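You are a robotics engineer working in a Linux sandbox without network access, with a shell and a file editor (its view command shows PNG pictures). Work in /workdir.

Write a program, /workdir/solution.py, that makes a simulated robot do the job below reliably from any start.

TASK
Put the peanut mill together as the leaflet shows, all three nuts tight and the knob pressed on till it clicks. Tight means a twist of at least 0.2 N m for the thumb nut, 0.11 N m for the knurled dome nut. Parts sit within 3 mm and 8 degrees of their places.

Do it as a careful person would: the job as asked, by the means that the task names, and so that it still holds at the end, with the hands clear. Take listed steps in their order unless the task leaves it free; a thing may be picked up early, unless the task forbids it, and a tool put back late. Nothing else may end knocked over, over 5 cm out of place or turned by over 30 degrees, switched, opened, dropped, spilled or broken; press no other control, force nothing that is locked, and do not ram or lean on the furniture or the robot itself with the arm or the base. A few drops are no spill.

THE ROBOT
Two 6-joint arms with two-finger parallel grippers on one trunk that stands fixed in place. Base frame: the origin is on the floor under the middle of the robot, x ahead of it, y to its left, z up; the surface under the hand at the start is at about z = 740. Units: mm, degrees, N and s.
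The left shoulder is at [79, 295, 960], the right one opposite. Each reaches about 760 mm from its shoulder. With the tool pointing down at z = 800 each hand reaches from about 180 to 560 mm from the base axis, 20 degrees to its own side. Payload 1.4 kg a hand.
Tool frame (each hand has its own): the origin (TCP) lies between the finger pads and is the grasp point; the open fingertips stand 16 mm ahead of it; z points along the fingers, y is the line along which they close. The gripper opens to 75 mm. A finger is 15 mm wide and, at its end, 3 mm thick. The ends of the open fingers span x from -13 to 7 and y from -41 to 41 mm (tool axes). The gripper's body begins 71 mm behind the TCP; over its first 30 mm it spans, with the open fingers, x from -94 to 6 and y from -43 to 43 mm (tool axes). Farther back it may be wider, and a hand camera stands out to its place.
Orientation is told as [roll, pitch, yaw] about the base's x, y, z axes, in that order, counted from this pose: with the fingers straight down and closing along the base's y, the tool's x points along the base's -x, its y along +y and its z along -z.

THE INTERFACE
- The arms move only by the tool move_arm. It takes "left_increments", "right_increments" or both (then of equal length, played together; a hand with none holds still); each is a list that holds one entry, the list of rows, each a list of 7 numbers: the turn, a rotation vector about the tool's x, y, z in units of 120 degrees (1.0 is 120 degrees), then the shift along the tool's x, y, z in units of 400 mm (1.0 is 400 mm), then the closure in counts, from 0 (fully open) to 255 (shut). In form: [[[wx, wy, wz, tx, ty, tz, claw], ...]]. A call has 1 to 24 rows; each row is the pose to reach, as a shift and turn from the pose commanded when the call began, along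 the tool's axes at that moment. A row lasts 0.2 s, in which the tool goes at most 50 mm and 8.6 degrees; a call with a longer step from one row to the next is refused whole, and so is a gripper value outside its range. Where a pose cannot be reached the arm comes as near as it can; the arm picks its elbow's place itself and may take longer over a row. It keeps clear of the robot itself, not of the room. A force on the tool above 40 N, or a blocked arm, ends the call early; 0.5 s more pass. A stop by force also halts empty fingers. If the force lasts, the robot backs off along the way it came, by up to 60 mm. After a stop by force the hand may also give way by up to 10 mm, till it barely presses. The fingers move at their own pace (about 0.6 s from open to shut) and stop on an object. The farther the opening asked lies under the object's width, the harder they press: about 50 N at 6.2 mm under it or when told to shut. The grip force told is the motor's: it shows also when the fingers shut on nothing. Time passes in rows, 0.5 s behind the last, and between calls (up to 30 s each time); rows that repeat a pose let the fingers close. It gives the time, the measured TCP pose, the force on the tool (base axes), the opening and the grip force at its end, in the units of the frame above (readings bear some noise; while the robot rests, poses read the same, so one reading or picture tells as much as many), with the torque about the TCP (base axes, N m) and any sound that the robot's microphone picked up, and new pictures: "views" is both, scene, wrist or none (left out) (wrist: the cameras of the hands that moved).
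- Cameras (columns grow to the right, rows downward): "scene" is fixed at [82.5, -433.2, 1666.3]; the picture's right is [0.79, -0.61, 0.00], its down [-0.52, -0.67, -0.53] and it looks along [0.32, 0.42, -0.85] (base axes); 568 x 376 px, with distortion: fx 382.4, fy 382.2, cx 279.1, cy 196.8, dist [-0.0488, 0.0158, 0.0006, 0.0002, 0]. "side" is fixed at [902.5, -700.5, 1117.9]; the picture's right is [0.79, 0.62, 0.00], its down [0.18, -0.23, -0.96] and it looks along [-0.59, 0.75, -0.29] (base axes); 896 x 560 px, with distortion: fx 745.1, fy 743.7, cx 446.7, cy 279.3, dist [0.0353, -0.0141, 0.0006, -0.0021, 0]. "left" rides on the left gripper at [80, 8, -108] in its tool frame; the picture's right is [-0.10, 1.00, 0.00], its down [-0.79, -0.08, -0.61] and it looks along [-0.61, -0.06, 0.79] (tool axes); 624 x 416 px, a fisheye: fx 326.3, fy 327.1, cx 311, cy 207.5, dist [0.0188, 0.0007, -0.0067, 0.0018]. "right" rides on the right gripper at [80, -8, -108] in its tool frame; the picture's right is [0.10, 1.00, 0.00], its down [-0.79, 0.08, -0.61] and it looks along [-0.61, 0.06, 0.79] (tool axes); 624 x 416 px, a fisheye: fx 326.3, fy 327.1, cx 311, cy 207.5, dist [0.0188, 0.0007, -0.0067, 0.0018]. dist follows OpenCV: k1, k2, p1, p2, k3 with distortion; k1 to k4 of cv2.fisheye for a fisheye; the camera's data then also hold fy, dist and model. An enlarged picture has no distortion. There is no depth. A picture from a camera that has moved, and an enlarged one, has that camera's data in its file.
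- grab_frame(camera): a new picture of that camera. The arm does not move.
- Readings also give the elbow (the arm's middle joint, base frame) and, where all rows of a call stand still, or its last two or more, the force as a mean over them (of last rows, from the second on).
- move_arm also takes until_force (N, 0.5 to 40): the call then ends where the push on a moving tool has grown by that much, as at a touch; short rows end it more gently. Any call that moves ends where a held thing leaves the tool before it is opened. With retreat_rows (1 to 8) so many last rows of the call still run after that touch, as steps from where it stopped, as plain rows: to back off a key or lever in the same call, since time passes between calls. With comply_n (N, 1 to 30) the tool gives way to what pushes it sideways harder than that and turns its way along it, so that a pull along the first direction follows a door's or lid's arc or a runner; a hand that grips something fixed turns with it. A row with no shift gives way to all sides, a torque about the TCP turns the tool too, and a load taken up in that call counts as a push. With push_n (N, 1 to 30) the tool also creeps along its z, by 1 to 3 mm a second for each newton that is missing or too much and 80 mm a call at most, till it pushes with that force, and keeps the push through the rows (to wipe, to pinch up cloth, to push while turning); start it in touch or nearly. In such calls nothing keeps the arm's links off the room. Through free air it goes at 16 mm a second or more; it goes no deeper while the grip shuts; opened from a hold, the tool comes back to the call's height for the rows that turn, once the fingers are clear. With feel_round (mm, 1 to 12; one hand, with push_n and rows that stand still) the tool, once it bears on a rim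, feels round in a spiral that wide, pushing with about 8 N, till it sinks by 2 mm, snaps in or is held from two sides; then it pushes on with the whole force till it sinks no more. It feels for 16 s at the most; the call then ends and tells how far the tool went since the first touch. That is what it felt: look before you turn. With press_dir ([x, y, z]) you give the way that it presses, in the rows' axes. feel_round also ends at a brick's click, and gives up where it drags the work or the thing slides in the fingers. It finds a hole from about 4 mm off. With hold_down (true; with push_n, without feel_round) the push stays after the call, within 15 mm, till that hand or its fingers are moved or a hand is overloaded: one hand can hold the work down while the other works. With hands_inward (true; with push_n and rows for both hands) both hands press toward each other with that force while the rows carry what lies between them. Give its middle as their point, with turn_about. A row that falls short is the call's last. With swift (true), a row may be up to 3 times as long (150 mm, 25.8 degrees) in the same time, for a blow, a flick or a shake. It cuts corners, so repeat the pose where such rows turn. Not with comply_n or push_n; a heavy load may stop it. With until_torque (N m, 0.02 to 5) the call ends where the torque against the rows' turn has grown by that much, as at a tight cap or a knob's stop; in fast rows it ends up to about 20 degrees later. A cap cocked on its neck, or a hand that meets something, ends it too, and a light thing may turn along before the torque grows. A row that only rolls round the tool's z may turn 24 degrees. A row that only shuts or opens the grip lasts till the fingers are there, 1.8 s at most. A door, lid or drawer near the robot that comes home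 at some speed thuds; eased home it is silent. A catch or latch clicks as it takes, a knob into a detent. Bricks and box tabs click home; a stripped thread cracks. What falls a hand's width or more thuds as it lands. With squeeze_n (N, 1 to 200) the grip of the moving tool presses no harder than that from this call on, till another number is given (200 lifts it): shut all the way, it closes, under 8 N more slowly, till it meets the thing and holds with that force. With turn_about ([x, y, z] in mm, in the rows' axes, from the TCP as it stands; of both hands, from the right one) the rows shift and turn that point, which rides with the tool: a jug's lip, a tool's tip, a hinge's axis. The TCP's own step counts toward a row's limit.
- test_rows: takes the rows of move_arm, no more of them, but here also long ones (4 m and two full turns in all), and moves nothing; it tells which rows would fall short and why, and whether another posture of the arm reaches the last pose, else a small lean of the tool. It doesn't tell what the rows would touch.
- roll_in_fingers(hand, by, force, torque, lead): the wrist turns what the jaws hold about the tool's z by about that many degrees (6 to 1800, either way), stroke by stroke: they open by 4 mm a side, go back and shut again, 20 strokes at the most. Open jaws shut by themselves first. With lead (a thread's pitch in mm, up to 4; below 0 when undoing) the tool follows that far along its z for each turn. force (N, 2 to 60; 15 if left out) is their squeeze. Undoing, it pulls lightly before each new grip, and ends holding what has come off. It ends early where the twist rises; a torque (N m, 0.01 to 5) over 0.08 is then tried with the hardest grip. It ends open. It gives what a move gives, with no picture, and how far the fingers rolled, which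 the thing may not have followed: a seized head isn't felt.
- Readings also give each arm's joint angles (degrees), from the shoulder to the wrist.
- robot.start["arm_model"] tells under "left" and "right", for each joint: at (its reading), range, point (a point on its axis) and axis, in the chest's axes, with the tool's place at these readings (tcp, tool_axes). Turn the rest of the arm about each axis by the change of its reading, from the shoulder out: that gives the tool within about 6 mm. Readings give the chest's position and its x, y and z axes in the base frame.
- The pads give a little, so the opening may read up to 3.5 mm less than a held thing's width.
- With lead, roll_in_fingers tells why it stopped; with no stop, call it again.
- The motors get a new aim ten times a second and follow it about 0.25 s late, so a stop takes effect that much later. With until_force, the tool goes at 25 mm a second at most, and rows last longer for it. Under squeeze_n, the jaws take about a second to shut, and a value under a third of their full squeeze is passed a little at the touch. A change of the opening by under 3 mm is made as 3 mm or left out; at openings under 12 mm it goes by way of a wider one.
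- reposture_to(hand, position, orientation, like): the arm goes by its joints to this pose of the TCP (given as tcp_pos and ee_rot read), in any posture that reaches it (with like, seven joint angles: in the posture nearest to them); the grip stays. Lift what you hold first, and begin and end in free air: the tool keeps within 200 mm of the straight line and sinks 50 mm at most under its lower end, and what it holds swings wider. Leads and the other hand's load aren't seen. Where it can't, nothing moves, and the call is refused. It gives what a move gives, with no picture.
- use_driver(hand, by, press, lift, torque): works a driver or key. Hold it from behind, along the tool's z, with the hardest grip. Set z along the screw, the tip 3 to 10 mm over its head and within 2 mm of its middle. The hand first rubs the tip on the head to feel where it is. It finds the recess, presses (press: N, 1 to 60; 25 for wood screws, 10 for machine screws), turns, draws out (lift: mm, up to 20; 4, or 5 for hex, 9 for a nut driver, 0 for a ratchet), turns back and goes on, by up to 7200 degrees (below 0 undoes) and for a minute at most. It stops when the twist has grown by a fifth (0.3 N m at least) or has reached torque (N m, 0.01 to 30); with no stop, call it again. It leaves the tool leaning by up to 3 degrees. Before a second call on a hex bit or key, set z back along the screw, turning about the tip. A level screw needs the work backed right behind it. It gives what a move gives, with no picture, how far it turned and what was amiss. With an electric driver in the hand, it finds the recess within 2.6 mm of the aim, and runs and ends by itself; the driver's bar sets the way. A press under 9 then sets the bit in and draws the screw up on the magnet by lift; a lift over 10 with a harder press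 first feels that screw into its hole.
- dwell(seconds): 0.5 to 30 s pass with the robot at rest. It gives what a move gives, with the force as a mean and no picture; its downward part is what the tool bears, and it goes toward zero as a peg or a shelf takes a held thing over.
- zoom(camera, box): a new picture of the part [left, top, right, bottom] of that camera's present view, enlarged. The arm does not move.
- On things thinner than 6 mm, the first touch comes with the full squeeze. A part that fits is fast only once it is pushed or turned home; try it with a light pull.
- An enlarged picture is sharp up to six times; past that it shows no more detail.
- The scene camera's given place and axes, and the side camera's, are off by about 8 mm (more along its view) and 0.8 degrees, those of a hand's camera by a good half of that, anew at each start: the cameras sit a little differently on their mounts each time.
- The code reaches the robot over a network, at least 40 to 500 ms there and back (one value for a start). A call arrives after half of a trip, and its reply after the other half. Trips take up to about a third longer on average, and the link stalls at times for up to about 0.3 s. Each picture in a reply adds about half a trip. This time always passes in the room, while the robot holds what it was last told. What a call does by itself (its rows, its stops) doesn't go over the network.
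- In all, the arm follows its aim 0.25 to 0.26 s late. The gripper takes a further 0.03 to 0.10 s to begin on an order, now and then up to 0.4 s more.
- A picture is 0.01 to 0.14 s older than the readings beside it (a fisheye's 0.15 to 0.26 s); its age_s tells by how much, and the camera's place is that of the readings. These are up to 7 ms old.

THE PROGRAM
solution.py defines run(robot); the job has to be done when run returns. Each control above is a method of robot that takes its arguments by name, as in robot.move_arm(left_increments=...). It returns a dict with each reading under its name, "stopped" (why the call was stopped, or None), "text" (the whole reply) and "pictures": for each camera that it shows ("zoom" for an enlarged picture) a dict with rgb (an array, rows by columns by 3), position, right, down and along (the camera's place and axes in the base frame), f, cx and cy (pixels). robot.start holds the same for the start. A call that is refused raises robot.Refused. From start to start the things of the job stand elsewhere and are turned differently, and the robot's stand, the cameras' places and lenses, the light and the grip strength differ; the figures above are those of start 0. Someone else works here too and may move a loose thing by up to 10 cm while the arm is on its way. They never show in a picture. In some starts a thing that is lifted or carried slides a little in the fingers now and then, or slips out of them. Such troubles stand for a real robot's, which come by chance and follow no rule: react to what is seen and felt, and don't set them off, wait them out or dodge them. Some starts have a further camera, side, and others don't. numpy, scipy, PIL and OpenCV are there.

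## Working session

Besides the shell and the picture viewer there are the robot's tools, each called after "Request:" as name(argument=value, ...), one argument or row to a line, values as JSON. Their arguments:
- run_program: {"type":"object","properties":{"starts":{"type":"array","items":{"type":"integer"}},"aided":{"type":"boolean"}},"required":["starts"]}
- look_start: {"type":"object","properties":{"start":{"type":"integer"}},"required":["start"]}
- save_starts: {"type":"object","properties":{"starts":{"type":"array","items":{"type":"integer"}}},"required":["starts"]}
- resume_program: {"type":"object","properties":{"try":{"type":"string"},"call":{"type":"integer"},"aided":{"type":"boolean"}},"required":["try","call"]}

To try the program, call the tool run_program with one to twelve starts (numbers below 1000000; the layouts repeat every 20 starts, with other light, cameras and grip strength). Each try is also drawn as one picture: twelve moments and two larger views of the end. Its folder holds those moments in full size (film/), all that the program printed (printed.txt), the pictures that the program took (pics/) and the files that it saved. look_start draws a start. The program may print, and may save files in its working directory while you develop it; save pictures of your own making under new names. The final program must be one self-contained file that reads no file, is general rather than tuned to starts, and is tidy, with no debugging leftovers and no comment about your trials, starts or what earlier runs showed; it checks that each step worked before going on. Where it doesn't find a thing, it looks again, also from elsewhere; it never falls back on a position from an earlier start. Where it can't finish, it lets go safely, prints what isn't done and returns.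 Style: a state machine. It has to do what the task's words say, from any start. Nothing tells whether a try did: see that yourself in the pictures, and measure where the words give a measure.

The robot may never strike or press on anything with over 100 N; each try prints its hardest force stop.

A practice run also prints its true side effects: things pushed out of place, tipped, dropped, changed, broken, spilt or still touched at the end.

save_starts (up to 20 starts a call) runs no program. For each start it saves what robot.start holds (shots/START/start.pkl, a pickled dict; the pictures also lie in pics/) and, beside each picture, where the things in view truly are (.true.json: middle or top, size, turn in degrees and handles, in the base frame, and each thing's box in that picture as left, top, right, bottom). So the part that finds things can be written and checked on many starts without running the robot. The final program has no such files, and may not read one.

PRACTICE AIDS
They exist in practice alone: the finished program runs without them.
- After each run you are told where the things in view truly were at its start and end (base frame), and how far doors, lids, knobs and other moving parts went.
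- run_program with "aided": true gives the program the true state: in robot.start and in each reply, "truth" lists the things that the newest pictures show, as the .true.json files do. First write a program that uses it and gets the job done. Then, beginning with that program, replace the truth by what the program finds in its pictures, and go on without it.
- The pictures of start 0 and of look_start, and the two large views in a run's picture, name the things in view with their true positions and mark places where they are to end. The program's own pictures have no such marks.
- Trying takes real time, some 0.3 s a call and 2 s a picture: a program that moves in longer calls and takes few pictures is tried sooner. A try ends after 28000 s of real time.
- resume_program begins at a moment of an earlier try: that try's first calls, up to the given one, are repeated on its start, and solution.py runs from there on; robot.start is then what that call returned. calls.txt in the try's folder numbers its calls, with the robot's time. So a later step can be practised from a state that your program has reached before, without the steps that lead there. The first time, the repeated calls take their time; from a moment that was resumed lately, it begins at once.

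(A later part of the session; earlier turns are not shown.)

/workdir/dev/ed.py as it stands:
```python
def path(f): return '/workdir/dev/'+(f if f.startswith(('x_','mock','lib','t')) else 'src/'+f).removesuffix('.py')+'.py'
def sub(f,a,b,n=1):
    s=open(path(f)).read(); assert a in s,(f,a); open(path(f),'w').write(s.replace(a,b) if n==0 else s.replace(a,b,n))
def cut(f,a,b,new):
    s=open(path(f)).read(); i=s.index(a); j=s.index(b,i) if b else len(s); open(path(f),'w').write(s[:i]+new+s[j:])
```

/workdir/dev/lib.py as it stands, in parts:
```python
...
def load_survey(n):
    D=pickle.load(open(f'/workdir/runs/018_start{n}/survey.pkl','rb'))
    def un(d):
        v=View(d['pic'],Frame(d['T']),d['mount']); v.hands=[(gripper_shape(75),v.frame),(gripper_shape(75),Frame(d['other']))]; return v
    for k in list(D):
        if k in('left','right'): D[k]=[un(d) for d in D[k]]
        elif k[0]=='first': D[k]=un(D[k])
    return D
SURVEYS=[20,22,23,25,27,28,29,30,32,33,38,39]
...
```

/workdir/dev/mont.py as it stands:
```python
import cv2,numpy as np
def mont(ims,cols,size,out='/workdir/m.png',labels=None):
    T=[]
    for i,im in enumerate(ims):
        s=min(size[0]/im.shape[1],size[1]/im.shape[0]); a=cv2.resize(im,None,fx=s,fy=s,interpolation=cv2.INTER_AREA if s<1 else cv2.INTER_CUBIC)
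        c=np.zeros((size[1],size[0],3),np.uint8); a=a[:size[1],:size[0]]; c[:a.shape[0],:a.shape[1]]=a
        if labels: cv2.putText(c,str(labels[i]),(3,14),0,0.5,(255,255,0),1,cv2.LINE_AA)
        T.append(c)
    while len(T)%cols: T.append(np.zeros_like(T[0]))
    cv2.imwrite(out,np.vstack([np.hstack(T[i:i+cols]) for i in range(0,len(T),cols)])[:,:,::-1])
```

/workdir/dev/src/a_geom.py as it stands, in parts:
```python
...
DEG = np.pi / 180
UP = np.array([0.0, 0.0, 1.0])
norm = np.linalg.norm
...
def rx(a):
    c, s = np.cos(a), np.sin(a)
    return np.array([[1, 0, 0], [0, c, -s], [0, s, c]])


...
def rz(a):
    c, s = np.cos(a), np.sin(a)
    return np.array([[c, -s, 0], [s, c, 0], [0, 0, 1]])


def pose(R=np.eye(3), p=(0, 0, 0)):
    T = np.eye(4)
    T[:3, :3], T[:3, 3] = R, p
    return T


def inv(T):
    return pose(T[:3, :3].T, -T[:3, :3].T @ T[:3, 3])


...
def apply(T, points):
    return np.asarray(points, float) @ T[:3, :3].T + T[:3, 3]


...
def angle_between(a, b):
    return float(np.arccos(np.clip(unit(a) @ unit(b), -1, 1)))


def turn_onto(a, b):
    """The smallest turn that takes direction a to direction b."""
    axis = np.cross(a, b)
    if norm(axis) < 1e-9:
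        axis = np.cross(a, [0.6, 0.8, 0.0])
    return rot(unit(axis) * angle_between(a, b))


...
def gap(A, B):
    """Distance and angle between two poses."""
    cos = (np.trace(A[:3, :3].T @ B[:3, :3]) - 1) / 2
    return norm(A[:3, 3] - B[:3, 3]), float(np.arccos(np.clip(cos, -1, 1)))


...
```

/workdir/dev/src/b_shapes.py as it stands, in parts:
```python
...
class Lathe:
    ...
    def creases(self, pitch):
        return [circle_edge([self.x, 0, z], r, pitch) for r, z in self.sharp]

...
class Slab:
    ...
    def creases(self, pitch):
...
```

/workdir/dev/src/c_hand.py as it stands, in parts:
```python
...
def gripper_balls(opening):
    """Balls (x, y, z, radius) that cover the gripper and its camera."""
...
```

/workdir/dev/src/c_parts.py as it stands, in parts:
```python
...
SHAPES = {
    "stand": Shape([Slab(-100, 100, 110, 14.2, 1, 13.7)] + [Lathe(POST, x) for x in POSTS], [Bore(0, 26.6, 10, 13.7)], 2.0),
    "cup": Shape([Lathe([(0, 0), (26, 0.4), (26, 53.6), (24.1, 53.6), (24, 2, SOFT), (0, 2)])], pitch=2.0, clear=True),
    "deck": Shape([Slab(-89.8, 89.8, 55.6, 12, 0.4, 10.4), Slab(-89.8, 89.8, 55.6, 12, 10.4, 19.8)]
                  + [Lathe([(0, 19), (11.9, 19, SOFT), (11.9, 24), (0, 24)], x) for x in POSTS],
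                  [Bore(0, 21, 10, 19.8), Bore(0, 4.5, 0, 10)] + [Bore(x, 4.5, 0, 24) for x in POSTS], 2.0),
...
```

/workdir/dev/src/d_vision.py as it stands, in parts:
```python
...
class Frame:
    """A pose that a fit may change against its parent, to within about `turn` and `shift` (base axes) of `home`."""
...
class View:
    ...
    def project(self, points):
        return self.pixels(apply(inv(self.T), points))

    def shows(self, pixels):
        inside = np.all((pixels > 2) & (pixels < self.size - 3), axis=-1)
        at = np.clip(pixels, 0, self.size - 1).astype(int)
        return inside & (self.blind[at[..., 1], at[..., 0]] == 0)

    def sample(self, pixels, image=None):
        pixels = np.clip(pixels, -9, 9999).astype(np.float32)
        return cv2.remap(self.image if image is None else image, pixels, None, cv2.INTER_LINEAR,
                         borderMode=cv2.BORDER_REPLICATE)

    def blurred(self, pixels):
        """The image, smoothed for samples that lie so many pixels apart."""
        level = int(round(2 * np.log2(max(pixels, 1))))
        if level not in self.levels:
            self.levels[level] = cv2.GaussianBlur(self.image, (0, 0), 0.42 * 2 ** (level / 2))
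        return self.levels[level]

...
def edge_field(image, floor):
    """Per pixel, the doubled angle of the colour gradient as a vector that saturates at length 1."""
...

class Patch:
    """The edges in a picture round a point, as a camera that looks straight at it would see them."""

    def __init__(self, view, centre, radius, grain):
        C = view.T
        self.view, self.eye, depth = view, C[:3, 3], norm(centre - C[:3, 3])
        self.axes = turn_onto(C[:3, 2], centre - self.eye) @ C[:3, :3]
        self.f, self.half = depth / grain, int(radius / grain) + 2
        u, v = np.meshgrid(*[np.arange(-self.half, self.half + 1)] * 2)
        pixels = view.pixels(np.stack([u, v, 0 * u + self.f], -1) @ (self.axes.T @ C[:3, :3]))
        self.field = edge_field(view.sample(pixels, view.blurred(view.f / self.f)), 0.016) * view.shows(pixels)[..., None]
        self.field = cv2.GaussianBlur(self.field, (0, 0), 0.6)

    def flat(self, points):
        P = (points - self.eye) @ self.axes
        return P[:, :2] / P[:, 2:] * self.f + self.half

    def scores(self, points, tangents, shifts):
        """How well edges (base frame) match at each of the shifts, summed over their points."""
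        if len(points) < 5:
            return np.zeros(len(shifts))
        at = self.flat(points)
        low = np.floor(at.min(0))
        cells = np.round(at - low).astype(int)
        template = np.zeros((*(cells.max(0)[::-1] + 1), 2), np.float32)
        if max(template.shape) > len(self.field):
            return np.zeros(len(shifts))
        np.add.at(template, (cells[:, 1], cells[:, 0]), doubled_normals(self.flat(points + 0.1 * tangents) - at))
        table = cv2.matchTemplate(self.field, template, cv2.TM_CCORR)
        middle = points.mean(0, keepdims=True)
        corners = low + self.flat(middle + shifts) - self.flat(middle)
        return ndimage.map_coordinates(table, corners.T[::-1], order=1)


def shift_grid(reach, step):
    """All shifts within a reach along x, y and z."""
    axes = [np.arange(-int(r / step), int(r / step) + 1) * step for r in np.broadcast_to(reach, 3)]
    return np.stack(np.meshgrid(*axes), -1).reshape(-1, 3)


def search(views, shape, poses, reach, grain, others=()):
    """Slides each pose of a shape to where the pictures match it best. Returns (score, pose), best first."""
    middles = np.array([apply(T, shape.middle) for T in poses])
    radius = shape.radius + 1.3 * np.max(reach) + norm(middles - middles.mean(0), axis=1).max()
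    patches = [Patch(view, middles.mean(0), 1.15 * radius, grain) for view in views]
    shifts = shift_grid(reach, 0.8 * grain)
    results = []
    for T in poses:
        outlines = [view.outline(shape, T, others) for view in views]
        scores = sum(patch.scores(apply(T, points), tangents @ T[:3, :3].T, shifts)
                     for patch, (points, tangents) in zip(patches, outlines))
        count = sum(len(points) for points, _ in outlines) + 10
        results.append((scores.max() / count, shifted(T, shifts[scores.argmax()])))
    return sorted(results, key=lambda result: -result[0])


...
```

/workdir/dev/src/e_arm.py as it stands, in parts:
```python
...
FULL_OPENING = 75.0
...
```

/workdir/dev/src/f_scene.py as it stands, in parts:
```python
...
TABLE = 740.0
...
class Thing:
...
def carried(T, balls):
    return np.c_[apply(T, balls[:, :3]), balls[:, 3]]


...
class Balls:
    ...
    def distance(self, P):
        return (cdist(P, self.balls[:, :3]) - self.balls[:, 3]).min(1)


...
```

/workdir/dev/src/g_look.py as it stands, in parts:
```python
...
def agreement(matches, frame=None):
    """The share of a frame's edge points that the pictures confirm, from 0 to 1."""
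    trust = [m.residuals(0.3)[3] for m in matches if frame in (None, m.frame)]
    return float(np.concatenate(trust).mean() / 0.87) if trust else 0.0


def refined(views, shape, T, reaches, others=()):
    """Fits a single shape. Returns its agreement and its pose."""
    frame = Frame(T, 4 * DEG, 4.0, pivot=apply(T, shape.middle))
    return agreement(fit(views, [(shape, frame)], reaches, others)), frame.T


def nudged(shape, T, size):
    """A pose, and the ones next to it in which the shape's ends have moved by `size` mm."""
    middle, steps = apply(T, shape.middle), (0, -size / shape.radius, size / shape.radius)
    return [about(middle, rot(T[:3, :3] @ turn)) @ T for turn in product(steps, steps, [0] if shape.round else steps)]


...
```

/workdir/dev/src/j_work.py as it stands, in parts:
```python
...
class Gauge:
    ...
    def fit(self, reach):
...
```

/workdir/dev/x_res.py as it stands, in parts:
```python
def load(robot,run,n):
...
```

View /workdir/m.png

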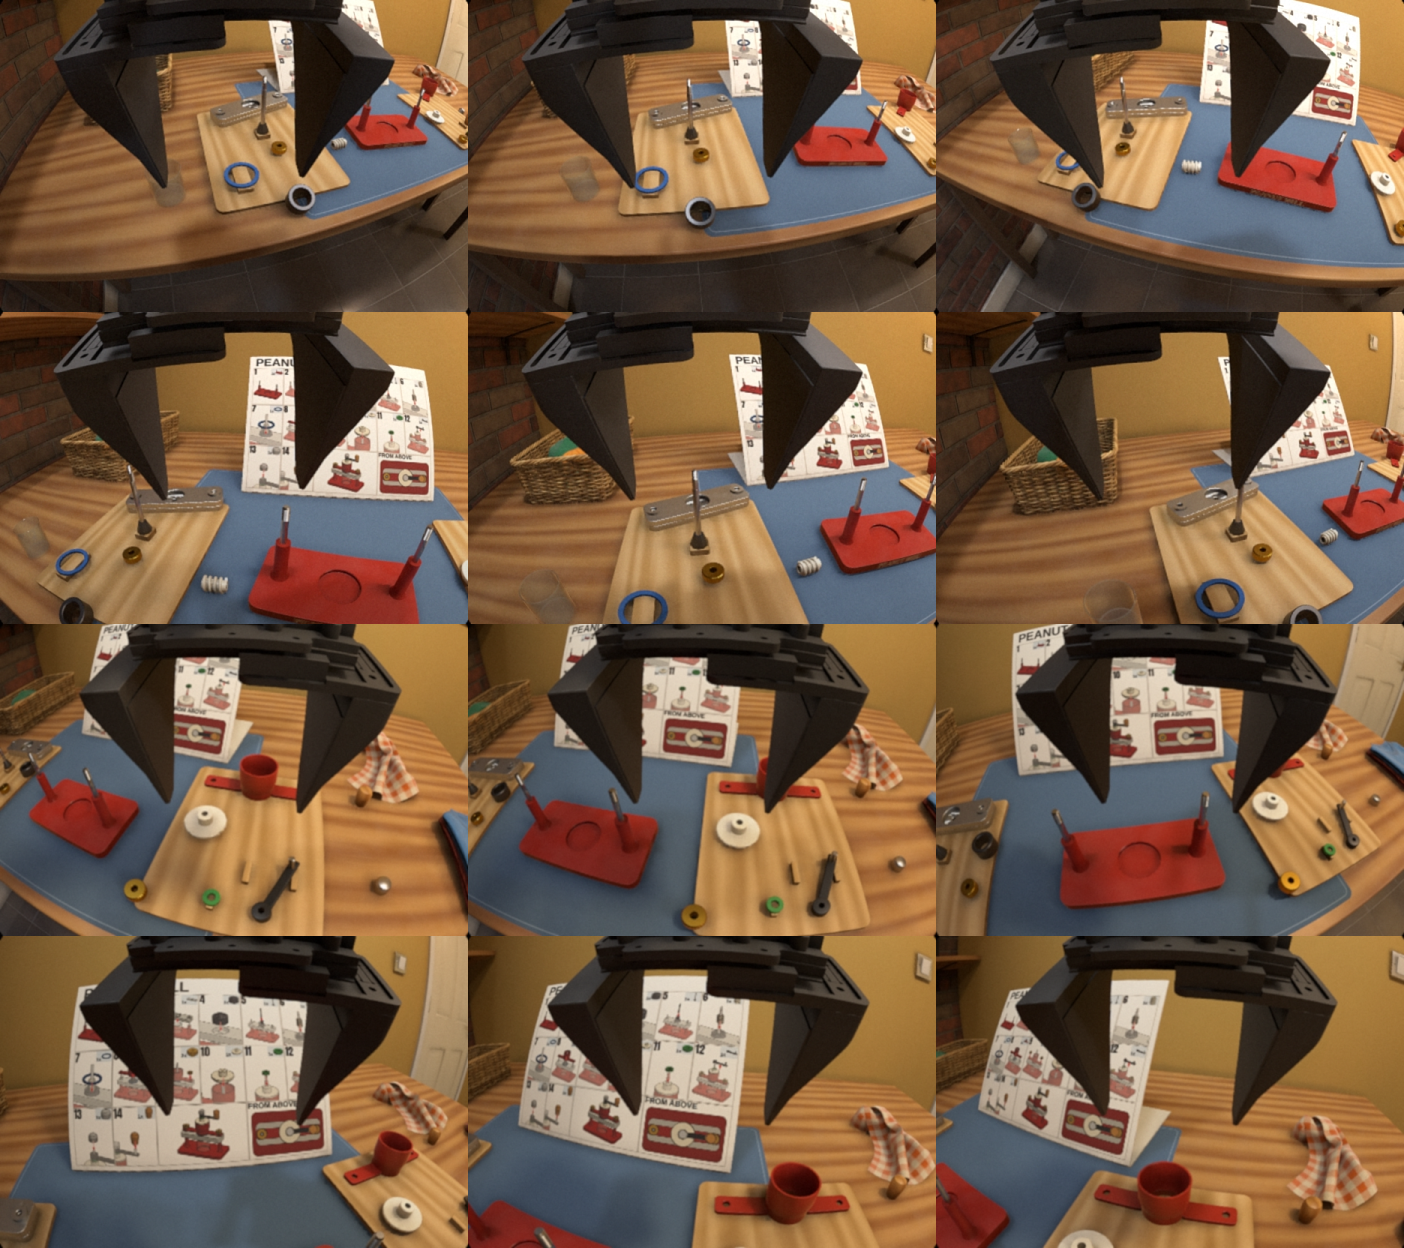

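```bash
cd /workdir/dev; python3 - <<'E'
from ed import *
cut('d_vision','class Patch:','    def scores(','''class Patch:
    """The edges in a picture round a point, as a camera would see them that looks at it, or straight down."""

    def __init__(self, view, centre, radius, grain, down=False):
        C = view.T
        self.eye = C[:3, 3]
        self.axes = turn_onto(C[:3, 2], -UP if down else centre - self.eye) @ C[:3, :3]
        aside, depth = np.split((centre - self.eye) @ self.axes, [2])
        half = int(radius / grain) + 2
        self.f, self.corner = depth[0] / grain, aside / grain - half
        u, v = np.meshgrid(*(self.corner[:, None] + np.arange(2 * half + 1)))
        pixels = view.pixels(np.stack([u, v, 0 * u + self.f], -1) @ (self.axes.T @ C[:3, :3]))
        image = view.sample(pixels, view.blurred(view.f * grain / norm(centre - self.eye)))
        self.field = cv2.GaussianBlur(edge_field(image, 0.016) * view.shows(pixels)[..., None], (0, 0), 0.6)

    def flat(self, points):
        P = (points - self.eye) @ self.axes
        return P[:, :2] / P[:, 2:] * self.f - self.corner

''')
E
cat >> src/i_find.py <<'E'


# The leans, in degrees about their x axes, at which things may come to rest.
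LEANS = {
    "stand": (0,), "cup": (0, 13, 90, 180), "deck": (0, 90, 180), "ring": (0, 22, 90), "shaft": (0, 95),
    "auger": (0, 90), "seal": (0, 14), "hopper": (0, 17, 87, 180), "nut": (0, 20, 38, 55, 90, 130, 155, 180),
    "lid": (0, 19, 143, 180), "spacer": (0, 28, 90), "crank": (0, 35, -35, 90, -90, 180),
    "dome": (0, 28, 60, 90, 150, 180), "knob": (0, 82, 180),
}


def grain_of(shape):
    return max(shape.radius / 28, 1.1)


def attitudes(kind, leans):
    """Rotations that cover all headings at the given leans."""
    shape = SHAPES[kind]
    circle = np.pi if kind in ("stand", "deck", "hopper") else 2 * np.pi
    spins = np.arange(4) * np.pi / 2 if kind == "auger" else [0]
    for lean, spin in product(np.array(leans) * DEG, spins):
        span = circle if abs(np.sin(lean)) < 0.01 else 2 * np.pi
        count = 1 + int(span * shape.radius * (abs(np.sin(lean)) if shape.round else 1) / (3.2 * grain_of(shape)))
        yield from (rz(span * k / count) @ rx(lean) @ rz(spin) for k in range(count))


def resting(shape, R, point):
    """The pose in which a shape rests at the height of a board, with its middle over a point."""
    return pose(R, [*(point - R @ shape.middle)[:2], TABLE + 9 - (shape.creases[0] @ R[2]).min()])


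def best_views(views, point, count):
    showing = [view for view in views if view.shows(view.project(point + shift_grid(8, 8))).mean() > 0.7]
    return sorted(showing, key=lambda view: norm(view.T[:3, 3] - point))[:count]


def mask_hands(view):
    """Marks the hand in a picture as blind, which is cheaper than tracing rays past it."""
    balls = carried(inv(view.mount), gripper_balls(round(FULL_OPENING))[:-13])
    for pixel, ball in zip(view.pixels(balls[:, :3]), balls):
        cv2.circle(view.blind, pixel.round().astype(int), int((ball[3] + 2.5) * view.f / norm(ball[:3])), 1, -1)
    view.hands = []
    return view


def recognise(views, kind, point, leans, reach):
    shape, grain = SHAPES[kind], grain_of(SHAPES[kind])
    poses = [resting(shape, R, point) for R in attitudes(kind, leans)]
    return search(views, shape, poses, (reach, reach, 12), grain)
E
cat > t16.py <<'E'
from lib import *
cv2.setNumThreads(1)
for n in map(int,sys.argv[1:]):
    D=load_survey(n); off=np.r_[D['stand'][:2,3]-D['truth']['stand']['centre'][:2],0]; out=[]; G={}; t0=time.time()
    for h in('left','right'): [mask_hands(v) for v in D[h]]
    for name,t in D['truth'].items():
        kind=name.split()[-1]
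        if kind not in LEANS or kind=='stand': continue
        c=np.array(t['centre'])+off; V=best_views(D['left' if c[1]>D['stand'][1,3] else 'right'],c,4); sh=SHAPES[kind]
        r=recognise(V,kind,c,[l for l in LEANS[kind] if abs(abs(l)-t['tilt'])<22] or LEANS[kind],8); s,T=r[0]
        g=grain_of(sh)
        for size in(3*g,1.5*g): s,T=search(V,sh,nudged(sh,T,size),size,g)[0]
        a,T=refined(V,sh,T,(2.5,1.8)); s2=search(V,sh,[T],0.9,1.1)[0][0]; G[name]=T
        out.append(f"{kind[:3]} {r[0][0]:.2f} {s2:.2f} {a:.2f} e{norm(apply(T,sh.middle)-c):.0f} t{angle_between(T[:3,2],UP)/DEG:.0f}/{t['tilt']}".replace('0.','.'))
    print(n,round(time.time()-t0),'|'.join(sorted(out))); pickle.dump(G,open(f'/tmp/gt{n}.pkl','wb'))
E
(python3 t16.py 20 22 23 25 27 28 > /tmp/o1 &  python3 t16.py 29 30 32 33 38 39 > /tmp/o2; wait); cat /tmp/o1 /tmp/o2
```

```text
20 8 aug .38 .42 .77 e3 t1/0|cra .42 .56 .84 e7 t81/76|cup .42 .47 .85 e4 t1/0|dec .39 .53 .87 e4 t1/0|dom .65 .68 .91 e6 t2/0|hop .59 .70 .83 e3 t1/0|kno .64 .70 .91 e6 t2/0|lid .65 .68 .80 e4 t0/0|nut .38 .42 .69 e2 t77/48|nut .65 .68 .89 e3 t0/0|rin .72 .76 .90 e3 t1/0|sea .76 .80 .93 e4 t0/0|sha .52 .58 .85 e3 t0/0|spa .60 .61 .91 e5 t2/0
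22 10 aug .22 .23 .77 e1 t88/90|cra .40 .53 .79 e4 t8/9|cup .32 .36 .76 e4 t0/0|dec .34 .41 .79 e2 t2/0|dom .39 .40 .67 e4 t20/28|hop .54 .71 .89 e6 t2/0|kno .58 .64 .85 e4 t3/0|lid .66 .68 .76 e3 t1/0|nut .65 .67 .85 e1 t3/0|nut .66 .66 .87 e1 t2/0|rin .60 .68 .87 e1 t20/20|sea .79 .81 .91 e1 t1/0|sha .43 .48 .81 e1 t0/0|spa .51 .52 .79 e3 t4/0
23 8 aug .21 .22 .64 e17 t76/90|cra .48 .53 .69 e11 t6/12|cup .42 .41 .73 e7 t1/0|dec .38 .47 .80 e7 t1/0|dom .51 .51 .72 e9 t5/0|hop .61 .71 .79 e4 t3/0|kno .49 .56 .83 e5 t6/0|lid .66 .69 .75 e4 t0/0|nut .65 .67 .86 e3 t3/0|nut .69 .72 .87 e3 t1/0|rin .67 .68 .79 e5 t2/0|sea .78 .82 .92 e4 t2/0|sha .42 .46 .75 e6 t0/0|spa .58 .57 .84 e6 t5/0
25 9 aug .39 .40 .77 e4 t2/0|cra .55 .64 .91 e2 t1/0|cup .44 .49 .77 e4 t0/0|dec .35 .41 .76 e4 t1/0|dom .61 .65 .90 e2 t1/0|hop .60 .75 .89 e2 t2/0|kno .55 .61 .90 e3 t4/0|lid .67 .69 .82 e2 t1/0|nut .38 .47 .89 e2 t47/46|nut .64 .67 .85 e3 t3/0|rin .54 .57 .72 e4 t26/25|sea .74 .74 .86 e3 t1/0|sha .46 .49 .79 e3 t0/0|spa .58 .58 .90 e2 t3/0
27 10 aug .25 .35 .65 e4 t114/90|cra .39 .47 .77 e5 t3/0|cup .40 .42 .71 e5 t0/0|dec .33 .39 .68 e6 t4/5|dom .44 .45 .69 e6 t38/36|hop .63 .74 .86 e3 t2/0|kno .51 .60 .87 e7 t5/0|lid .63 .65 .71 e3 t1/0|nut .51 .56 .76 e4 t36/39|nut .68 .70 .90 e3 t2/0|rin .58 .73 .88 e4 t23/23|sea .80 .81 .91 e4 t1/0|sha .50 .57 .75 e3 t0/0|spa .58 .59 .88 e3 t3/0
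28 8 aug .39 .40 .72 e2 t1/0|cra .51 .58 .83 e5 t1/0|cup .34 .39 .72 e4 t0/0|dec .40 .47 .81 e3 t0/0|dom .61 .62 .92 e6 t0/0|hop .60 .72 .84 e4 t2/0|kno .54 .58 .90 e6 t5/0|lid .65 .69 .80 e3 t18/19|nut .58 .64 .85 e5 t32/39|nut .65 .68 .86 e3 t1/0|rin .62 .70 .87 e2 t20/19|sea .77 .79 .90 e3 t2/0|sha .43 .50 .77 e3 t1/0|spa .55 .54 .85 e3 t3/0
29 8 aug .37 .39 .73 e4 t5/0|cra .47 .58 .82 e4 t1/0|cup .33 .35 .71 e6 t14/15|dec .34 .43 .78 e5 t1/0|dom .55 .57 .84 e3 t5/0|hop .59 .70 .85 e4 t3/0|kno .61 .68 .86 e3 t4/0|lid .65 .66 .76 e1 t1/0|nut .52 .57 .83 e3 t14/17|nut .61 .62 .75 e3 t5/0|rin .65 .66 .77 e3 t1/0|sea .74 .73 .85 e4 t1/0|sha .42 .45 .70 e4 t1/0|spa .54 .54 .87 e1 t3/0
30 13 aug .27 .26 .75 e3 t90/90|cra .35 .37 .68 e10 t42/66|cup .37 .42 .69 e5 t11/12|dec .33 .40 .74 e3 t2/0|dom .56 .60 .88 e7 t1/0|hop .57 .71 .86 e7 t1/0|kno .64 .69 .89 e7 t3/0|lid .66 .68 .76 e5 t0/0|nut .60 .61 .68 e5 t17/0|nut .65 .69 .88 e6 t2/0|rin .63 .65 .69 e4 t2/0|sea .72 .74 .79 e5 t1/0|sha .39 .41 .70 e3 t0/0|spa .55 .56 .88 e5 t2/0
32 10 aug .35 .36 .74 e1 t2/0|cra .40 .38 .59 e11 t30/14|cup .38 .44 .79 e2 t1/0|dec .35 .33 .59 e7 t2/9|dom .50 .51 .85 e4 t3/0|hop .47 .61 .75 e6 t6/6|kno .42 .43 .66 e4 t3/0|lid .62 .63 .69 e4 t1/0|nut .35 .42 .77 e3 t47/47|nut .67 .70 .89 e2 t2/0|rin .69 .72 .82 e1 t1/0|sea .77 .76 .86 e1 t1/0|sha .50 .55 .79 e1 t1/0|spa .55 .55 .80 e5 t6/0
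33 9 aug .41 .42 .83 e3 t90/90|cra .45 .58 .82 e6 t1/0|cup .43 .47 .87 e1 t1/0|dec .41 .49 .84 e2 t1/0|dom .50 .53 .83 e7 t179/180|hop .63 .70 .78 e5 t2/0|kno .64 .69 .89 e7 t3/0|lid .68 .70 .78 e5 t1/0|nut .58 .67 .96 e7 t42/42|nut .70 .72 .89 e6 t2/0|rin .68 .72 .89 e2 t1/0|sea .78 .81 .95 e2 t0/0|sha .54 .56 .82 e1 t0/0|spa .62 .62 .90 e5 t0/0
38 10 aug .27 .29 .79 e1 t87/90|cra .45 .51 .82 e5 t0/0|cup .36 .40 .76 e4 t2/0|dec .36 .44 .80 e2 t2/0|dom .55 .56 .83 e4 t1/0|hop .56 .71 .85 e4 t2/0|kno .66 .71 .90 e4 t3/0|lid .67 .69 .79 e4 t1/0|nut .57 .59 .84 e4 t2/0|nut .66 .68 .86 e1 t2/0|rin .59 .62 .76 e2 t24/23|sea .74 .76 .89 e1 t1/0|sha .39 .45 .76 e2 t1/0|spa .53 .52 .81 e4 t3/0
39 9 aug .20 .20 .72 e2 t74/90|cra .53 .66 .93 e2 t0/0|cup .32 .36 .76 e6 t1/0|dec .36 .43 .69 e3 t3/0|dom .55 .58 .86 e4 t1/0|hop .43 .57 .73 e3 t11/11|kno .63 .69 .90 e4 t3/0|lid .60 .65 .80 e1 t20/21|nut .51 .58 .77 e8 t19/39|nut .67 .70 .89 e4 t2/0|rin .66 .67 .79 e3 t1/0|sea .79 .79 .88 e3 t0/0|sha .44 .51 .77 e4 t0/0|spa .60 .63 .94 e2 t2/0
```

```bash
cd /workdir/dev; cat > t17.py <<'E'
from lib import *
from collections import defaultdict
S=defaultdict(list); M=np.array([[1/3,1/3,1/3],[1,-1,0],[0,-1,1]]).T; W=[]
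def col(v,P):
    u=v.project(P); return v.sample(u[None])[0][v.shows(u)]
for n in SURVEYS:
    D=load_survey(n); G=pickle.load(open(f'/tmp/gt{n}.pkl','rb')); G['stand']=D['stand']
    for h,p,o in(('left','seal',[-62,-85,0]),('right','spacer',[-20,-105,0])):
        R=rz(D['truth'][p]['yaw']*DEG); B=pose(R,np.r_[G[p][:2,3],740]-R@o); G[h+' board']=B
        for v in D[h]:
            mask_hands(v); c=col(v,apply(B,shift_grid((100,130,0),6)+9*UP))
            if len(c)<200: continue
            w=np.median(c,0); W.append(w@M)
            for k,P in(('mat',apply(G['stand'],shift_grid((4,4,0),2)+[0,80,0])),('table',apply(B,shift_grid((20,100,0),5)+[-170 if h=='left' else 150,-60,0]))):
                c=col(v,P)
                if len(c)>10: S[k].append((c-w)@M)
            for name,T in G.items():
                k=name.split()[-1]
                if k=='board' or norm(T[:3,3]-v.T[:3,3])>520: continue
                P=SHAPES[k].balls; P=P[P[:,3]>0,:3]; c=col(v,apply(T,P[::max(1,len(P)//300)]))
                if len(c)>0.9*min(len(P),300): S[k].append((c-w)@M)
    pickle.dump(G,open(f'/tmp/gt{n}.pkl','wb'))
print('board',np.mean(W,0),np.std(W,0))
for k,L in S.items():
    m=np.array([np.median(c,0) for c in L]); A=np.vstack(L); print(f'{k:7}',len(L),np.median(m,0),'sd of medians',m.std(0),'pixel sd',A.std(0))
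E
python3 t17.py
```

```text
Traceback (most recent call last):
  File "/workdir/dev/t17.py", line 20, in <module>
    P=SHAPES[k].balls; P=P[P[:,3]>0,:3]; c=col(v,apply(T,P[::max(1,len(P)//300)]))
                                           ~~~^^^^^^^^^^^^^^^^^^^^^^^^^^^^^^^^^^^^
  File "/workdir/dev/t17.py", line 5, in col
    u=v.project(P); return v.sample(u[None])[0][v.shows(u)]
                           ~~~~~~~~^^^^^^^^^
  File "/workdir/dev/src/d_vision.py", line 61, in sample
    return cv2.remap(self.image if image is None else image, pixels, None, cv2.INTER_LINEAR,
           ~~~~~~~~~^^^^^^^^^^^^^^^^^^^^^^^^^^^^^^^^^^^^^^^^^^^^^^^^^^^^^^^^^^^^^^^^^^^^^^^^
cv2.error: OpenCV(4.12.0) /io/opencv/modules/imgproc/src/imgwarp.cpp:1703: error: (-215:Assertion failed) !_map1.empty() in function 'remap'
```

```bash
cd /workdir/dev; sed -i 's/P\[:,3\]>0,/P[:,3]>-0.2,/' t17.py; python3 t17.py
```

```text
board [ 5.12  0.24 -0.38] [0.14 0.04 0.05]
mat     109 [-0.15 -0.35  0.5 ] sd of medians [0.15 0.19 0.06] pixel sd [0.15 0.21 0.06]
table   130 [-0.21  0.08 -0.03] sd of medians [0.11 0.03 0.04] pixel sd [0.19 0.05 0.08]
cup     53 [-0.25  0.01  0.05] sd of medians [0.1  0.02 0.04] pixel sd [0.12 0.05 0.07]
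deck    50 [-0.14 -0.07  0.17] sd of medians [0.11 0.02 0.04] pixel sd [0.21 0.05 0.09]
shaft   66 [-0.49 -0.01  0.08] sd of medians [0.1  0.03 0.05] pixel sd [0.29 0.05 0.1 ]
auger   43 [-0.   -0.13  0.22] sd of medians [0.12 0.04 0.05] pixel sd [0.27 0.06 0.08]
seal    40 [-0.35 -0.41  0.62] sd of medians [0.08 0.07 0.06] pixel sd [0.18 0.14 0.15]
nut     94 [-0.68  0.14 -0.5 ] sd of medians [0.18 0.05 0.11] pixel sd [0.27 0.09 0.23]
stand   45 [-0.46  0.69  0.24] sd of medians [0.11 0.02 0.05] pixel sd [0.22 0.2  0.08]
ring    49 [-0.78 -0.03  0.14] sd of medians [0.13 0.04 0.07] pixel sd [0.31 0.07 0.12]
hopper  53 [-0.77  0.63  0.11] sd of medians [0.09 0.05 0.03] pixel sd [0.22 0.17 0.09]
lid     55 [ 0.31 -0.19  0.3 ] sd of medians [0.09 0.03 0.03] pixel sd [0.25 0.05 0.06]
spacer  44 [-0.41 -0.59 -0.14] sd of medians [0.1  0.04 0.03] pixel sd [0.22 0.16 0.06]
crank   42 [-0.8  -0.06  0.22] sd of medians [0.1  0.04 0.06] pixel sd [0.28 0.07 0.11]
dome    50 [-0.38  0.01  0.08] sd of medians [0.09 0.03 0.03] pixel sd [0.26 0.09 0.12]
knob    46 [-0.54  0.16 -0.16] sd of medians [0.11 0.02 0.03] pixel sd [0.3  0.06 0.08]
```

```bash
cd /workdir/dev; python3 - <<'E'
from ed import *
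sub('d_vision','def search(views, shape, poses, reach, grain, others=()):','def search(views, shape, poses, reach, grain, others=(), down=False):')
sub('d_vision','1.15 * radius, grain) for','1.15 * radius, grain, down) for')
cut('i_find','def recognise(',None,'''def tints(view, points):
    """Lightness, redness and blueness at points, and whether the picture shows them."""
    pixels = view.project(points)
    return view.sample(pixels) @ np.array([[1 / 3, 1, 0], [1 / 3, -1, -1], [1 / 3, 0, 1]]), view.shows(pixels)


class Chart:
    """The colours on a part of the table, as several pictures show them."""

    CELL = 2.0

    def __init__(self, views, boards, centre, reach):
        self.views, self.layers = views, []
        self.points = (shift_grid((*reach, 0), self.CELL) + [*centre[:2], TABLE + 16]).reshape(2 * int(reach[1] / self.CELL) + 1, -1, 3)
        wood = np.array([apply(board.T, shift_grid((100, 130, 0), 8) + 9 * UP) for board in boards])
        for view in views:
            white, shown = tints(view, wood) if boards else (None, np.zeros(1))
            colours, seen = tints(view, self.points)
            colours -= np.median(white[shown], axis=0) if shown.sum() > 100 else BOARD_TINT
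            bins = tuple(np.clip(colours / [0.08, 0.025, 0.03] + [24, 40, 40], 0, [39, 79, 79]).astype(int).transpose(2, 0, 1))
            counts = np.zeros((40, 80, 80), np.float32)
            np.add.at(counts, bins, seen)
            common = ndimage.gaussian_filter(counts, 1.0)[bins] / (seen.sum() + 1) / (0.08 * 0.025 * 0.03)
            self.layers.append((colours, common, seen * (300 / norm(self.points - view.T[:3, 3], axis=-1)) ** 2))

    def candidates(self, kind, count):
        """The places whose colour speaks most for a kind of thing: (likeness, point)."""
        mean, spread = np.reshape(TINTS[kind], (2, 3))
        blur = np.sort(SHAPES[kind].high - SHAPES[kind].low)[1] / 4 / self.CELL
        total, weight = 0.0, 0.25
        for colours, common, trust in self.layers:
            own = np.exp(-0.5 * np.sum(((colours - mean) / spread) ** 2, -1)) / (15.7 * spread.prod())
            total, weight = total + trust * own / (own + 4 * common + 0.3), weight + trust
        likeness = ndimage.gaussian_filter(total / weight, blur)
        peaks = likeness == ndimage.maximum_filter(likeness, int(4 * blur) + 3)
        return sorted(zip(likeness[peaks], self.points[peaks]), key=lambda peak: -peak[0])[:count]


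def recognise(views, kind, point, leans):
    shape, grain = SHAPES[kind], grain_of(SHAPES[kind])
    poses = [resting(shape, R, point) for R in attitudes(kind, leans)]
    reach = max(13, 0.22 * norm((shape.high - shape.low)[:2]))
    return search(views, shape, poses, (reach, reach, 12), grain)


def find_board(views, board, side):
    poses = [pose(rz(yaw * DEG), [520, 300 * side - 25, TABLE]) for yaw in range(-120, -59, 3)]
    score, T = search(views, board.shape, poses, (160, 160, 0), 4.0, down=True)[0]
    frame = Frame(T, np.array([0, 0, 4]) * DEG, [8, 8, 0])
    matches = fit(views, [(board.shape, frame)], (6, 3, 2))
    board.T = frame.T
    return score, agreement(matches)
''')
sub('i_find','def grain_of','''# Lightness, redness and blueness against those of the boards, and their spreads.
BOARD_TINT = (5.12, 0.24, -0.38)
TINTS = {
    "stand": (-0.46, 0.69, 0.24, 0.3, 0.15, 0.12), "cup": (-0.25, 0.0, 0.06, 0.15, 0.05, 0.07),
    "deck": (-0.14, -0.07, 0.17, 0.2, 0.05, 0.08), "ring": (-0.8, -0.03, 0.14, 0.3, 0.07, 0.12),
    "shaft": (-0.7, -0.02, 0.1, 0.28, 0.06, 0.1), "auger": (0.05, -0.14, 0.23, 0.27, 0.06, 0.08),
    "seal": (-0.35, -0.44, 0.65, 0.2, 0.12, 0.12), "hopper": (-0.75, 0.63, 0.11, 0.22, 0.15, 0.09),
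    "nut": (-0.68, 0.14, -0.52, 0.3, 0.09, 0.2), "lid": (0.31, -0.19, 0.3, 0.22, 0.05, 0.06),
    "spacer": (-0.41, -0.59, -0.14, 0.22, 0.16, 0.08), "crank": (-0.85, -0.06, 0.22, 0.26, 0.07, 0.11),
    "dome": (-0.38, -0.01, 0.1, 0.28, 0.08, 0.11), "knob": (-0.54, 0.16, -0.16, 0.28, 0.06, 0.08),
}


def grain_of''')
E
cat > t18.py <<'E'
from lib import *
cv2.setNumThreads(1)
for n in map(int,sys.argv[1:]):
    D=load_survey(n); G=pickle.load(open(f'/tmp/gt{n}.pkl','rb')); out=[]; t0=time.time()
    for h,side,kinds in(('left',1,'cup deck ring shaft auger seal nut'),('right',-1,'hopper lid spacer crank nut dome knob')):
        V=[mask_hands(v) for v in D[h]]; b=Thing(h+' board',h+' board'); s=find_board(V,b,side); g=gap(b.T,G[b.name]); out.append(f'B {s[0]:.2f} {s[1]:.2f} e{g[0]:.0f},{g[1]/DEG:.0f}')
        C=Chart(V,[b],b.T[:3,3],(230,250))
        for k in kinds.split():
            c=apply(G[h+' nut' if k=='nut' else k],SHAPES[k].middle); L=C.candidates(k,20); d=[norm((p-c)[:2]) for _,p in L]; i=next((i for i in range(len(L)) if d[i]<max(22,SHAPES[k].radius*.8)),np.argmin(d))
            out.append(f'{k[:3]} #{i} {L[i][0]:.2f}/{L[int(i==0)][0]:.2f} d{d[i]:.0f}')
    print(n,round(time.time()-t0),'|'.join(out).replace('0.','.').replace('#0 ',''))
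E
(python3 t18.py 20 22 23 25 27 28 > /tmp/o1 &  python3 t18.py 29 30 32 33 38 39 > /tmp/o2; wait); cat /tmp/o1 /tmp/o2
```

```text
20 2 B .39 .67 e1,0|cup .49/.21 d3|dec .31/.29 d12|rin .39/.38 d5|sha .64/.50 d2|aug #2 .40/.55 d4|sea .16/.16 d19|nut .63/.13 d2|B .30 .61 e1,0|hop .40/.25 d8|lid .37/.32 d3|spa .59/.00 d0|cra .59/.48 d32|nut .53/.34 d9|dom .39/.39 d5|kno .72/.27 d3
22 2 B .47 .75 e1,0|cup .50/.39 d5|dec .46/.44 d61|rin #1 .40/.42 d4|sha .66/.44 d5|aug #1 .58/.61 d5|sea .16/.07 d21|nut .71/.07 d1|B .49 .73 e1,0|hop .40/.33 d39|lid .49/.35 d4|spa .67/.00 d4|cra .63/.47 d30|nut .65/.36 d2|dom .54/.40 d4|kno .77/.21 d2
23 2 B .39 .61 e3,1|cup .35/.33 d5|dec #1 .35/.43 d66|rin .51/.35 d1|sha .61/.61 d2|aug #3 .57/.62 d11|sea .16/.12 d19|nut .59/.08 d4|B .43 .61 e3,0|hop .43/.29 d13|lid .39/.34 d4|spa .65/.01 d1|cra .54/.44 d32|nut .43/.30 d2|dom #2 .41/.48 d23|kno .74/.25 d8
25 2 B .44 .67 e1,0|cup .51/.39 d4|dec .38/.35 d60|rin .50/.45 d7|sha .63/.59 d2|aug #2 .44/.49 d8|sea .17/.07 d14|nut .59/.12 d2|B .58 .82 e0,0|hop .50/.17 d10|lid .41/.36 d4|spa .63/.01 d3|cra #3 .44/.54 d13|nut .55/.34 d4|dom .46/.41 d6|kno .69/.24 d2
27 2 B .42 .74 e1,1|cup #2 .35/.39 d4|dec .35/.34 d46|rin #3 .31/.36 d8|sha .60/.41 d2|aug #1 .56/.71 d16|sea .16/.16 d19|nut .63/.04 d1|B .44 .73 e1,0|hop .46/.26 d11|lid .42/.35 d4|spa .58/.00 d1|cra .58/.52 d24|nut .54/.32 d2|dom .47/.40 d7|kno .59/.25 d6
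28 2 B .42 .67 e2,0|cup .44/.30 d10|dec .46/.26 d63|rin .35/.33 d6|sha .54/.37 d4|aug #6 .35/.67 d8|sea .15/.05 d20|nut .57/.13 d1|B .44 .80 e1,1|hop .46/.27 d9|lid #2 .38/.40 d6|spa .68/.00 d3|cra .66/.57 d31|nut .58/.36 d4|dom .50/.42 d5|kno .70/.25 d4
29 2 B .47 .63 e1,1|cup .47/.26 d5|dec .40/.32 d15|rin #2 .27/.32 d5|sha #3 .32/.39 d6|aug #16 .25/.51 d10|sea .14/.02 d16|nut .55/.10 d3|B .57 .77 e1,1|hop .41/.33 d38|lid .45/.40 d1|spa .64/.00 d4|cra .65/.53 d28|nut .58/.41 d7|dom .42/.39 d4|kno .71/.34 d3
30 2 B .48 .55 e2,0|cup .39/.35 d8|dec .44/.43 d62|rin .58/.38 d3|sha .62/.61 d4|aug #2 .46/.62 d4|sea .16/.08 d14|nut .68/.07 d2|B .53 .71 e2,1|hop .44/.23 d34|lid .40/.35 d2|spa .65/.00 d1|cra .61/.44 d32|nut .62/.36 d1|dom .43/.37 d4|kno .77/.23 d2
32 2 B .55 .74 e1,0|cup .46/.43 d6|dec .47/.39 d62|rin .52/.39 d3|sha .61/.58 d4|aug #6 .47/.60 d5|sea .16/.05 d15|nut .60/.05 d2|B .52 .63 e1,1|hop .48/.14 d22|lid #1 .42/.44 d2|spa .65/.00 d2|cra .51/.47 d13|nut .56/.34 d3|dom .49/.35 d6|kno .69/.24 d6
33 2 B .28 .68 e1,0|cup .43/.32 d32|dec #2 .37/.41 d70|rin .59/.42 d4|sha .66/.65 d3|aug #1 .67/.76 d5|sea .17/.14 d19|nut .50/.08 d5|B .39 .61 e1,0|hop .44/.22 d5|lid .40/.27 d0|spa .65/.01 d1|cra .54/.38 d34|nut #1 .31/.38 d5|dom .58/.38 d3|kno .74/.28 d2
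38 2 B .44 .71 e0,0|cup .51/.32 d8|dec .42/.40 d12|rin .49/.32 d4|sha #1 .47/.54 d6|aug #1 .43/.54 d11|sea .14/.03 d17|nut .65/.11 d1|B .53 .75 e2,0|hop .48/.35 d38|lid .37/.29 d2|spa .65/.00 d3|cra .64/.45 d30|nut .62/.41 d1|dom .43/.34 d7|kno .69/.30 d4
39 2 B .46 .69 e0,0|cup .46/.33 d2|dec .38/.37 d69|rin .51/.38 d4|sha .63/.58 d3|aug .55/.51 d13|sea .16/.10 d15|nut .60/.07 d2|B .47 .78 e2,0|hop .45/.28 d9|lid .53/.36 d1|spa .63/.00 d2|cra #1 .53/.62 d25|nut .51/.34 d6|dom #4 .38/.42 d13|kno .78/.21 d1
```

```bash
cd /workdir/dev; python3 - <<'E'
from ed import *
sub('d_vision','axes = [np.arange(-int(r / step), int(r / step) + 1) * step for r in np.broadcast_to(reach, 3)]','axes = [np.arange(-int(r / s), int(r / s) + 1) * s for r, s, _ in np.broadcast(reach, step, UP)]')
sub('d_vision','shifts = shift_grid(reach, 0.8 * grain)','shifts = shift_grid(reach, grain * np.array([0.8, 0.8, 1.4 if down else 0.8]))')
cut('i_find','def recognise(','def find_board','''def recognise(views, kind, point, leans):
    """The best match for a kind of thing near a point: (score, pose)."""
    shape, grain, found = SHAPES[kind], grain_of(SHAPES[kind]), []
    for lean in leans:
        poses = [resting(shape, R, point) for R in attitudes(kind, lean * DEG)]
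        reach = max(15, 0.45 * np.ptp(apply(poses[0], shape.creases[0])[:, :2], axis=0).max())
        found += search(views, shape, poses, (reach, reach, 12), grain, down=True)[:1]
    T = max(found, key=lambda match: match[0])[1]
    for size in (3 * grain, 1.5 * grain):
        score, T = search(views, shape, nudged(shape, T, size), size, grain)[0]
    return score, T


''')
cut('i_find','def attitudes(','def resting','''def attitudes(kind, lean):
    """Rotations that cover all headings at one lean."""
    shape, slant = SHAPES[kind], abs(np.sin(lean))
    span = np.pi if kind in ("stand", "deck", "hopper") and slant < 0.01 else 2 * np.pi
    count = 1 + int(span * shape.radius * (slant if shape.round else 1) / (3.2 * grain_of(shape)))
    spins = np.arange(4 if kind == "auger" else 1) * np.pi / 2
    return [rz(span * k / count) @ rx(lean) @ rz(spin) for k, spin in product(range(count), spins)]


''')
E
cat > t18.py <<'E'
from lib import *
cv2.setNumThreads(1)
US=dict(nut=(0,20,38,55),auger=(0,90),crank=(0,90,-90),ring=(0,22),lid=(0,19),dome=(0,28,180))
for n in map(int,sys.argv[1:]):
    D=load_survey(n); G=pickle.load(open(f'/tmp/gt{n}.pkl','rb')); out=[]; t0=time.time()
    for h,side,kinds in(('left',1,'seal nut deck shaft ring cup auger'),('right',-1,'hopper spacer knob nut lid crank dome')):
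        V=[mask_hands(v) for v in D[h]]; b=Thing(h+' board',h+' board'); s=find_board(V,b,side); found=[(SHAPES['stand'],G['stand'])]
        C=Chart(V,[b],b.T[:3,3],(200,230))
        for k in kinds.split():
            Tt=G[h+' nut' if k=='nut' else k]; sh=SHAPES[k]; c=apply(Tt,sh.middle)
            L=[(l,p) for l,p in C.candidates(k,30) if min(s.distance(apply(inv(T),p)) for s,T in found)>4 and len(best_views(V,p,4))>1][:5]; L=[x for x in L if x[0]>0.5*L[0][0]]
            Rr=[(l,*recognise(best_views(V,p,3),k,p,US.get(k,(0,)))) for l,p in L]; good=[r for r in Rr if norm(apply(r[2],sh.middle)-c)<10]; bad=[r for r in Rr if norm(apply(r[2],sh.middle)-c)>=10]
            f=lambda X:'%.2f*%.2f'%max(X,key=lambda r:r[1]*r[0]**.5)[:2] if X else '-'
            out.append(f'{k[:3]} {f(good)}/{f(bad)}'); found.append((sh,Tt))
    print(n,round(time.time()-t0),'|'.join(out).replace('0.','').replace('/-',''))
E
(python3 t18.py 20 22 23 25 27 28 > /tmp/o1 &  python3 t18.py 29 30 32 33 38 39 > /tmp/o2; wait); cat /tmp/o1 /tmp/o2
```

```text
20 24 sea 16*80|nut 61*70|dec 30*38/26*37|sha 62*56/48*09|rin 38*75|cup 47*45|aug 43*41/26*23|hop 37*61|spa 59*61|kno 71*67|nut 53*42|lid 40*68|cra 59*51|dom 38*61/30*40
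22 25 sea 16*80|nut 69*68|dec 43*37/27*28|sha 69*44/47*23|rin 46*66|cup 47*36|aug 62*20/50*39|hop 40*57|spa 66*56|kno 75*60|nut 63*66|lid 50*66/35*57|cra 57*47/68*47|dom 53*43/30*35
23 28 sea 16*81/12*25|nut 57*65|dec 33*41/18*46|sha 60*50/59*06|rin 49*70|cup 33*42/23*24|aug -/56*27|hop 40*67|spa 64*59|kno 72*65|nut 41*71|lid 42*68/27*26|cra 53*52|dom 41*51/31*30
25 26 sea 16*76|nut 57*68|dec 35*37/32*35|sha 65*43/60*07|rin 51*61/27*49|cup 48*52|aug 51*43/52*38|hop 47*63|spa 63*59|kno 67*57|nut 55*49|lid 40*69/46*33|cra 56*59/31*36|dom 46*66/39*26
27 25 sea 16*82/10*44|nut 61*70|dec 33*36/19*29|sha 60*53/31*19|rin 32*71|cup 37*47/26*19|aug 71*24/41*18|hop 42*61|spa 57*60|kno 58*60|nut 53*55|lid 42*66/36*28|cra 57*46/35*32|dom 48*44/39*37
28 24 sea 15*79|nut 55*68|dec 43*41/22*42|sha 55*50/31*17|rin 41*69|cup 41*39/23*17|aug 36*42/36*25|hop 43*66|spa 67*58|kno 69*57|nut 56*63|lid 38*69/43*30|cra 67*61|dom 49*63/40*38
29 27 sea 13*74|nut 53*66|dec 39*36/30*29|sha 34*44/28*18|rin 30*68/15*20|cup 44*37|aug -/38*31|hop 38*62|spa 63*52|kno 69*68/38*29|nut 56*57|lid 45*66/47*30|cra 50*59/69*42|dom 41*56/35*53
30 24 sea 16*78|nut 66*66|dec 41*34/40*30|sha 66*43/60*10|rin 59*67|cup 36*43/19*23|aug 51*27/42*35|hop 42*59|spa 64*58|kno 76*65|nut 60*68|lid 39*69/47*44|cra 47*45/67*47|dom 42*60/36*29
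32 35 sea 16*78|nut 58*70|dec 45*37/27*28|sha 62*45/59*07|rin 53*74|cup 42*34/25*10|aug 45*38/49*24|hop 47*56|spa 64*56|kno 67*57|nut 56*50|lid 42*62/35*40|cra 55*46/49*43|dom 47*59/39*26
33 25 sea 17*81|nut -/04*38|dec 30*42/37*32|sha 66*55/63*10|rin 57*71/33*39|cup -/25*21|aug 71*41/44*29|hop 40*65|spa 64*63|kno 73*68|nut 30*71|lid 41*71/32*24|cra 56*55/36*45|dom 57*53/37*29
38 27 sea 14*78|nut 63*68|dec 40*37/21*40|sha 51*22/53*01|rin 49*63|cup 48*39/26*22|aug 47*29/42*37|hop 47*61|spa 64*53|kno 67*72/37*24|nut 59*59|lid 36*70/31*31|cra 56*48/68*49|dom 43*60/36*28
39 23 sea 16*81/11*25|nut 58*71|dec 36*38/34*32|sha 64*50/33*15|rin 50*73/25*47|cup 43*38/26*21|aug -/63*38|hop 42*56|spa 62*61|kno 76*67|nut 50*56|lid 52*67/30*36|cra 58*58|dom 38*60/41*28
```

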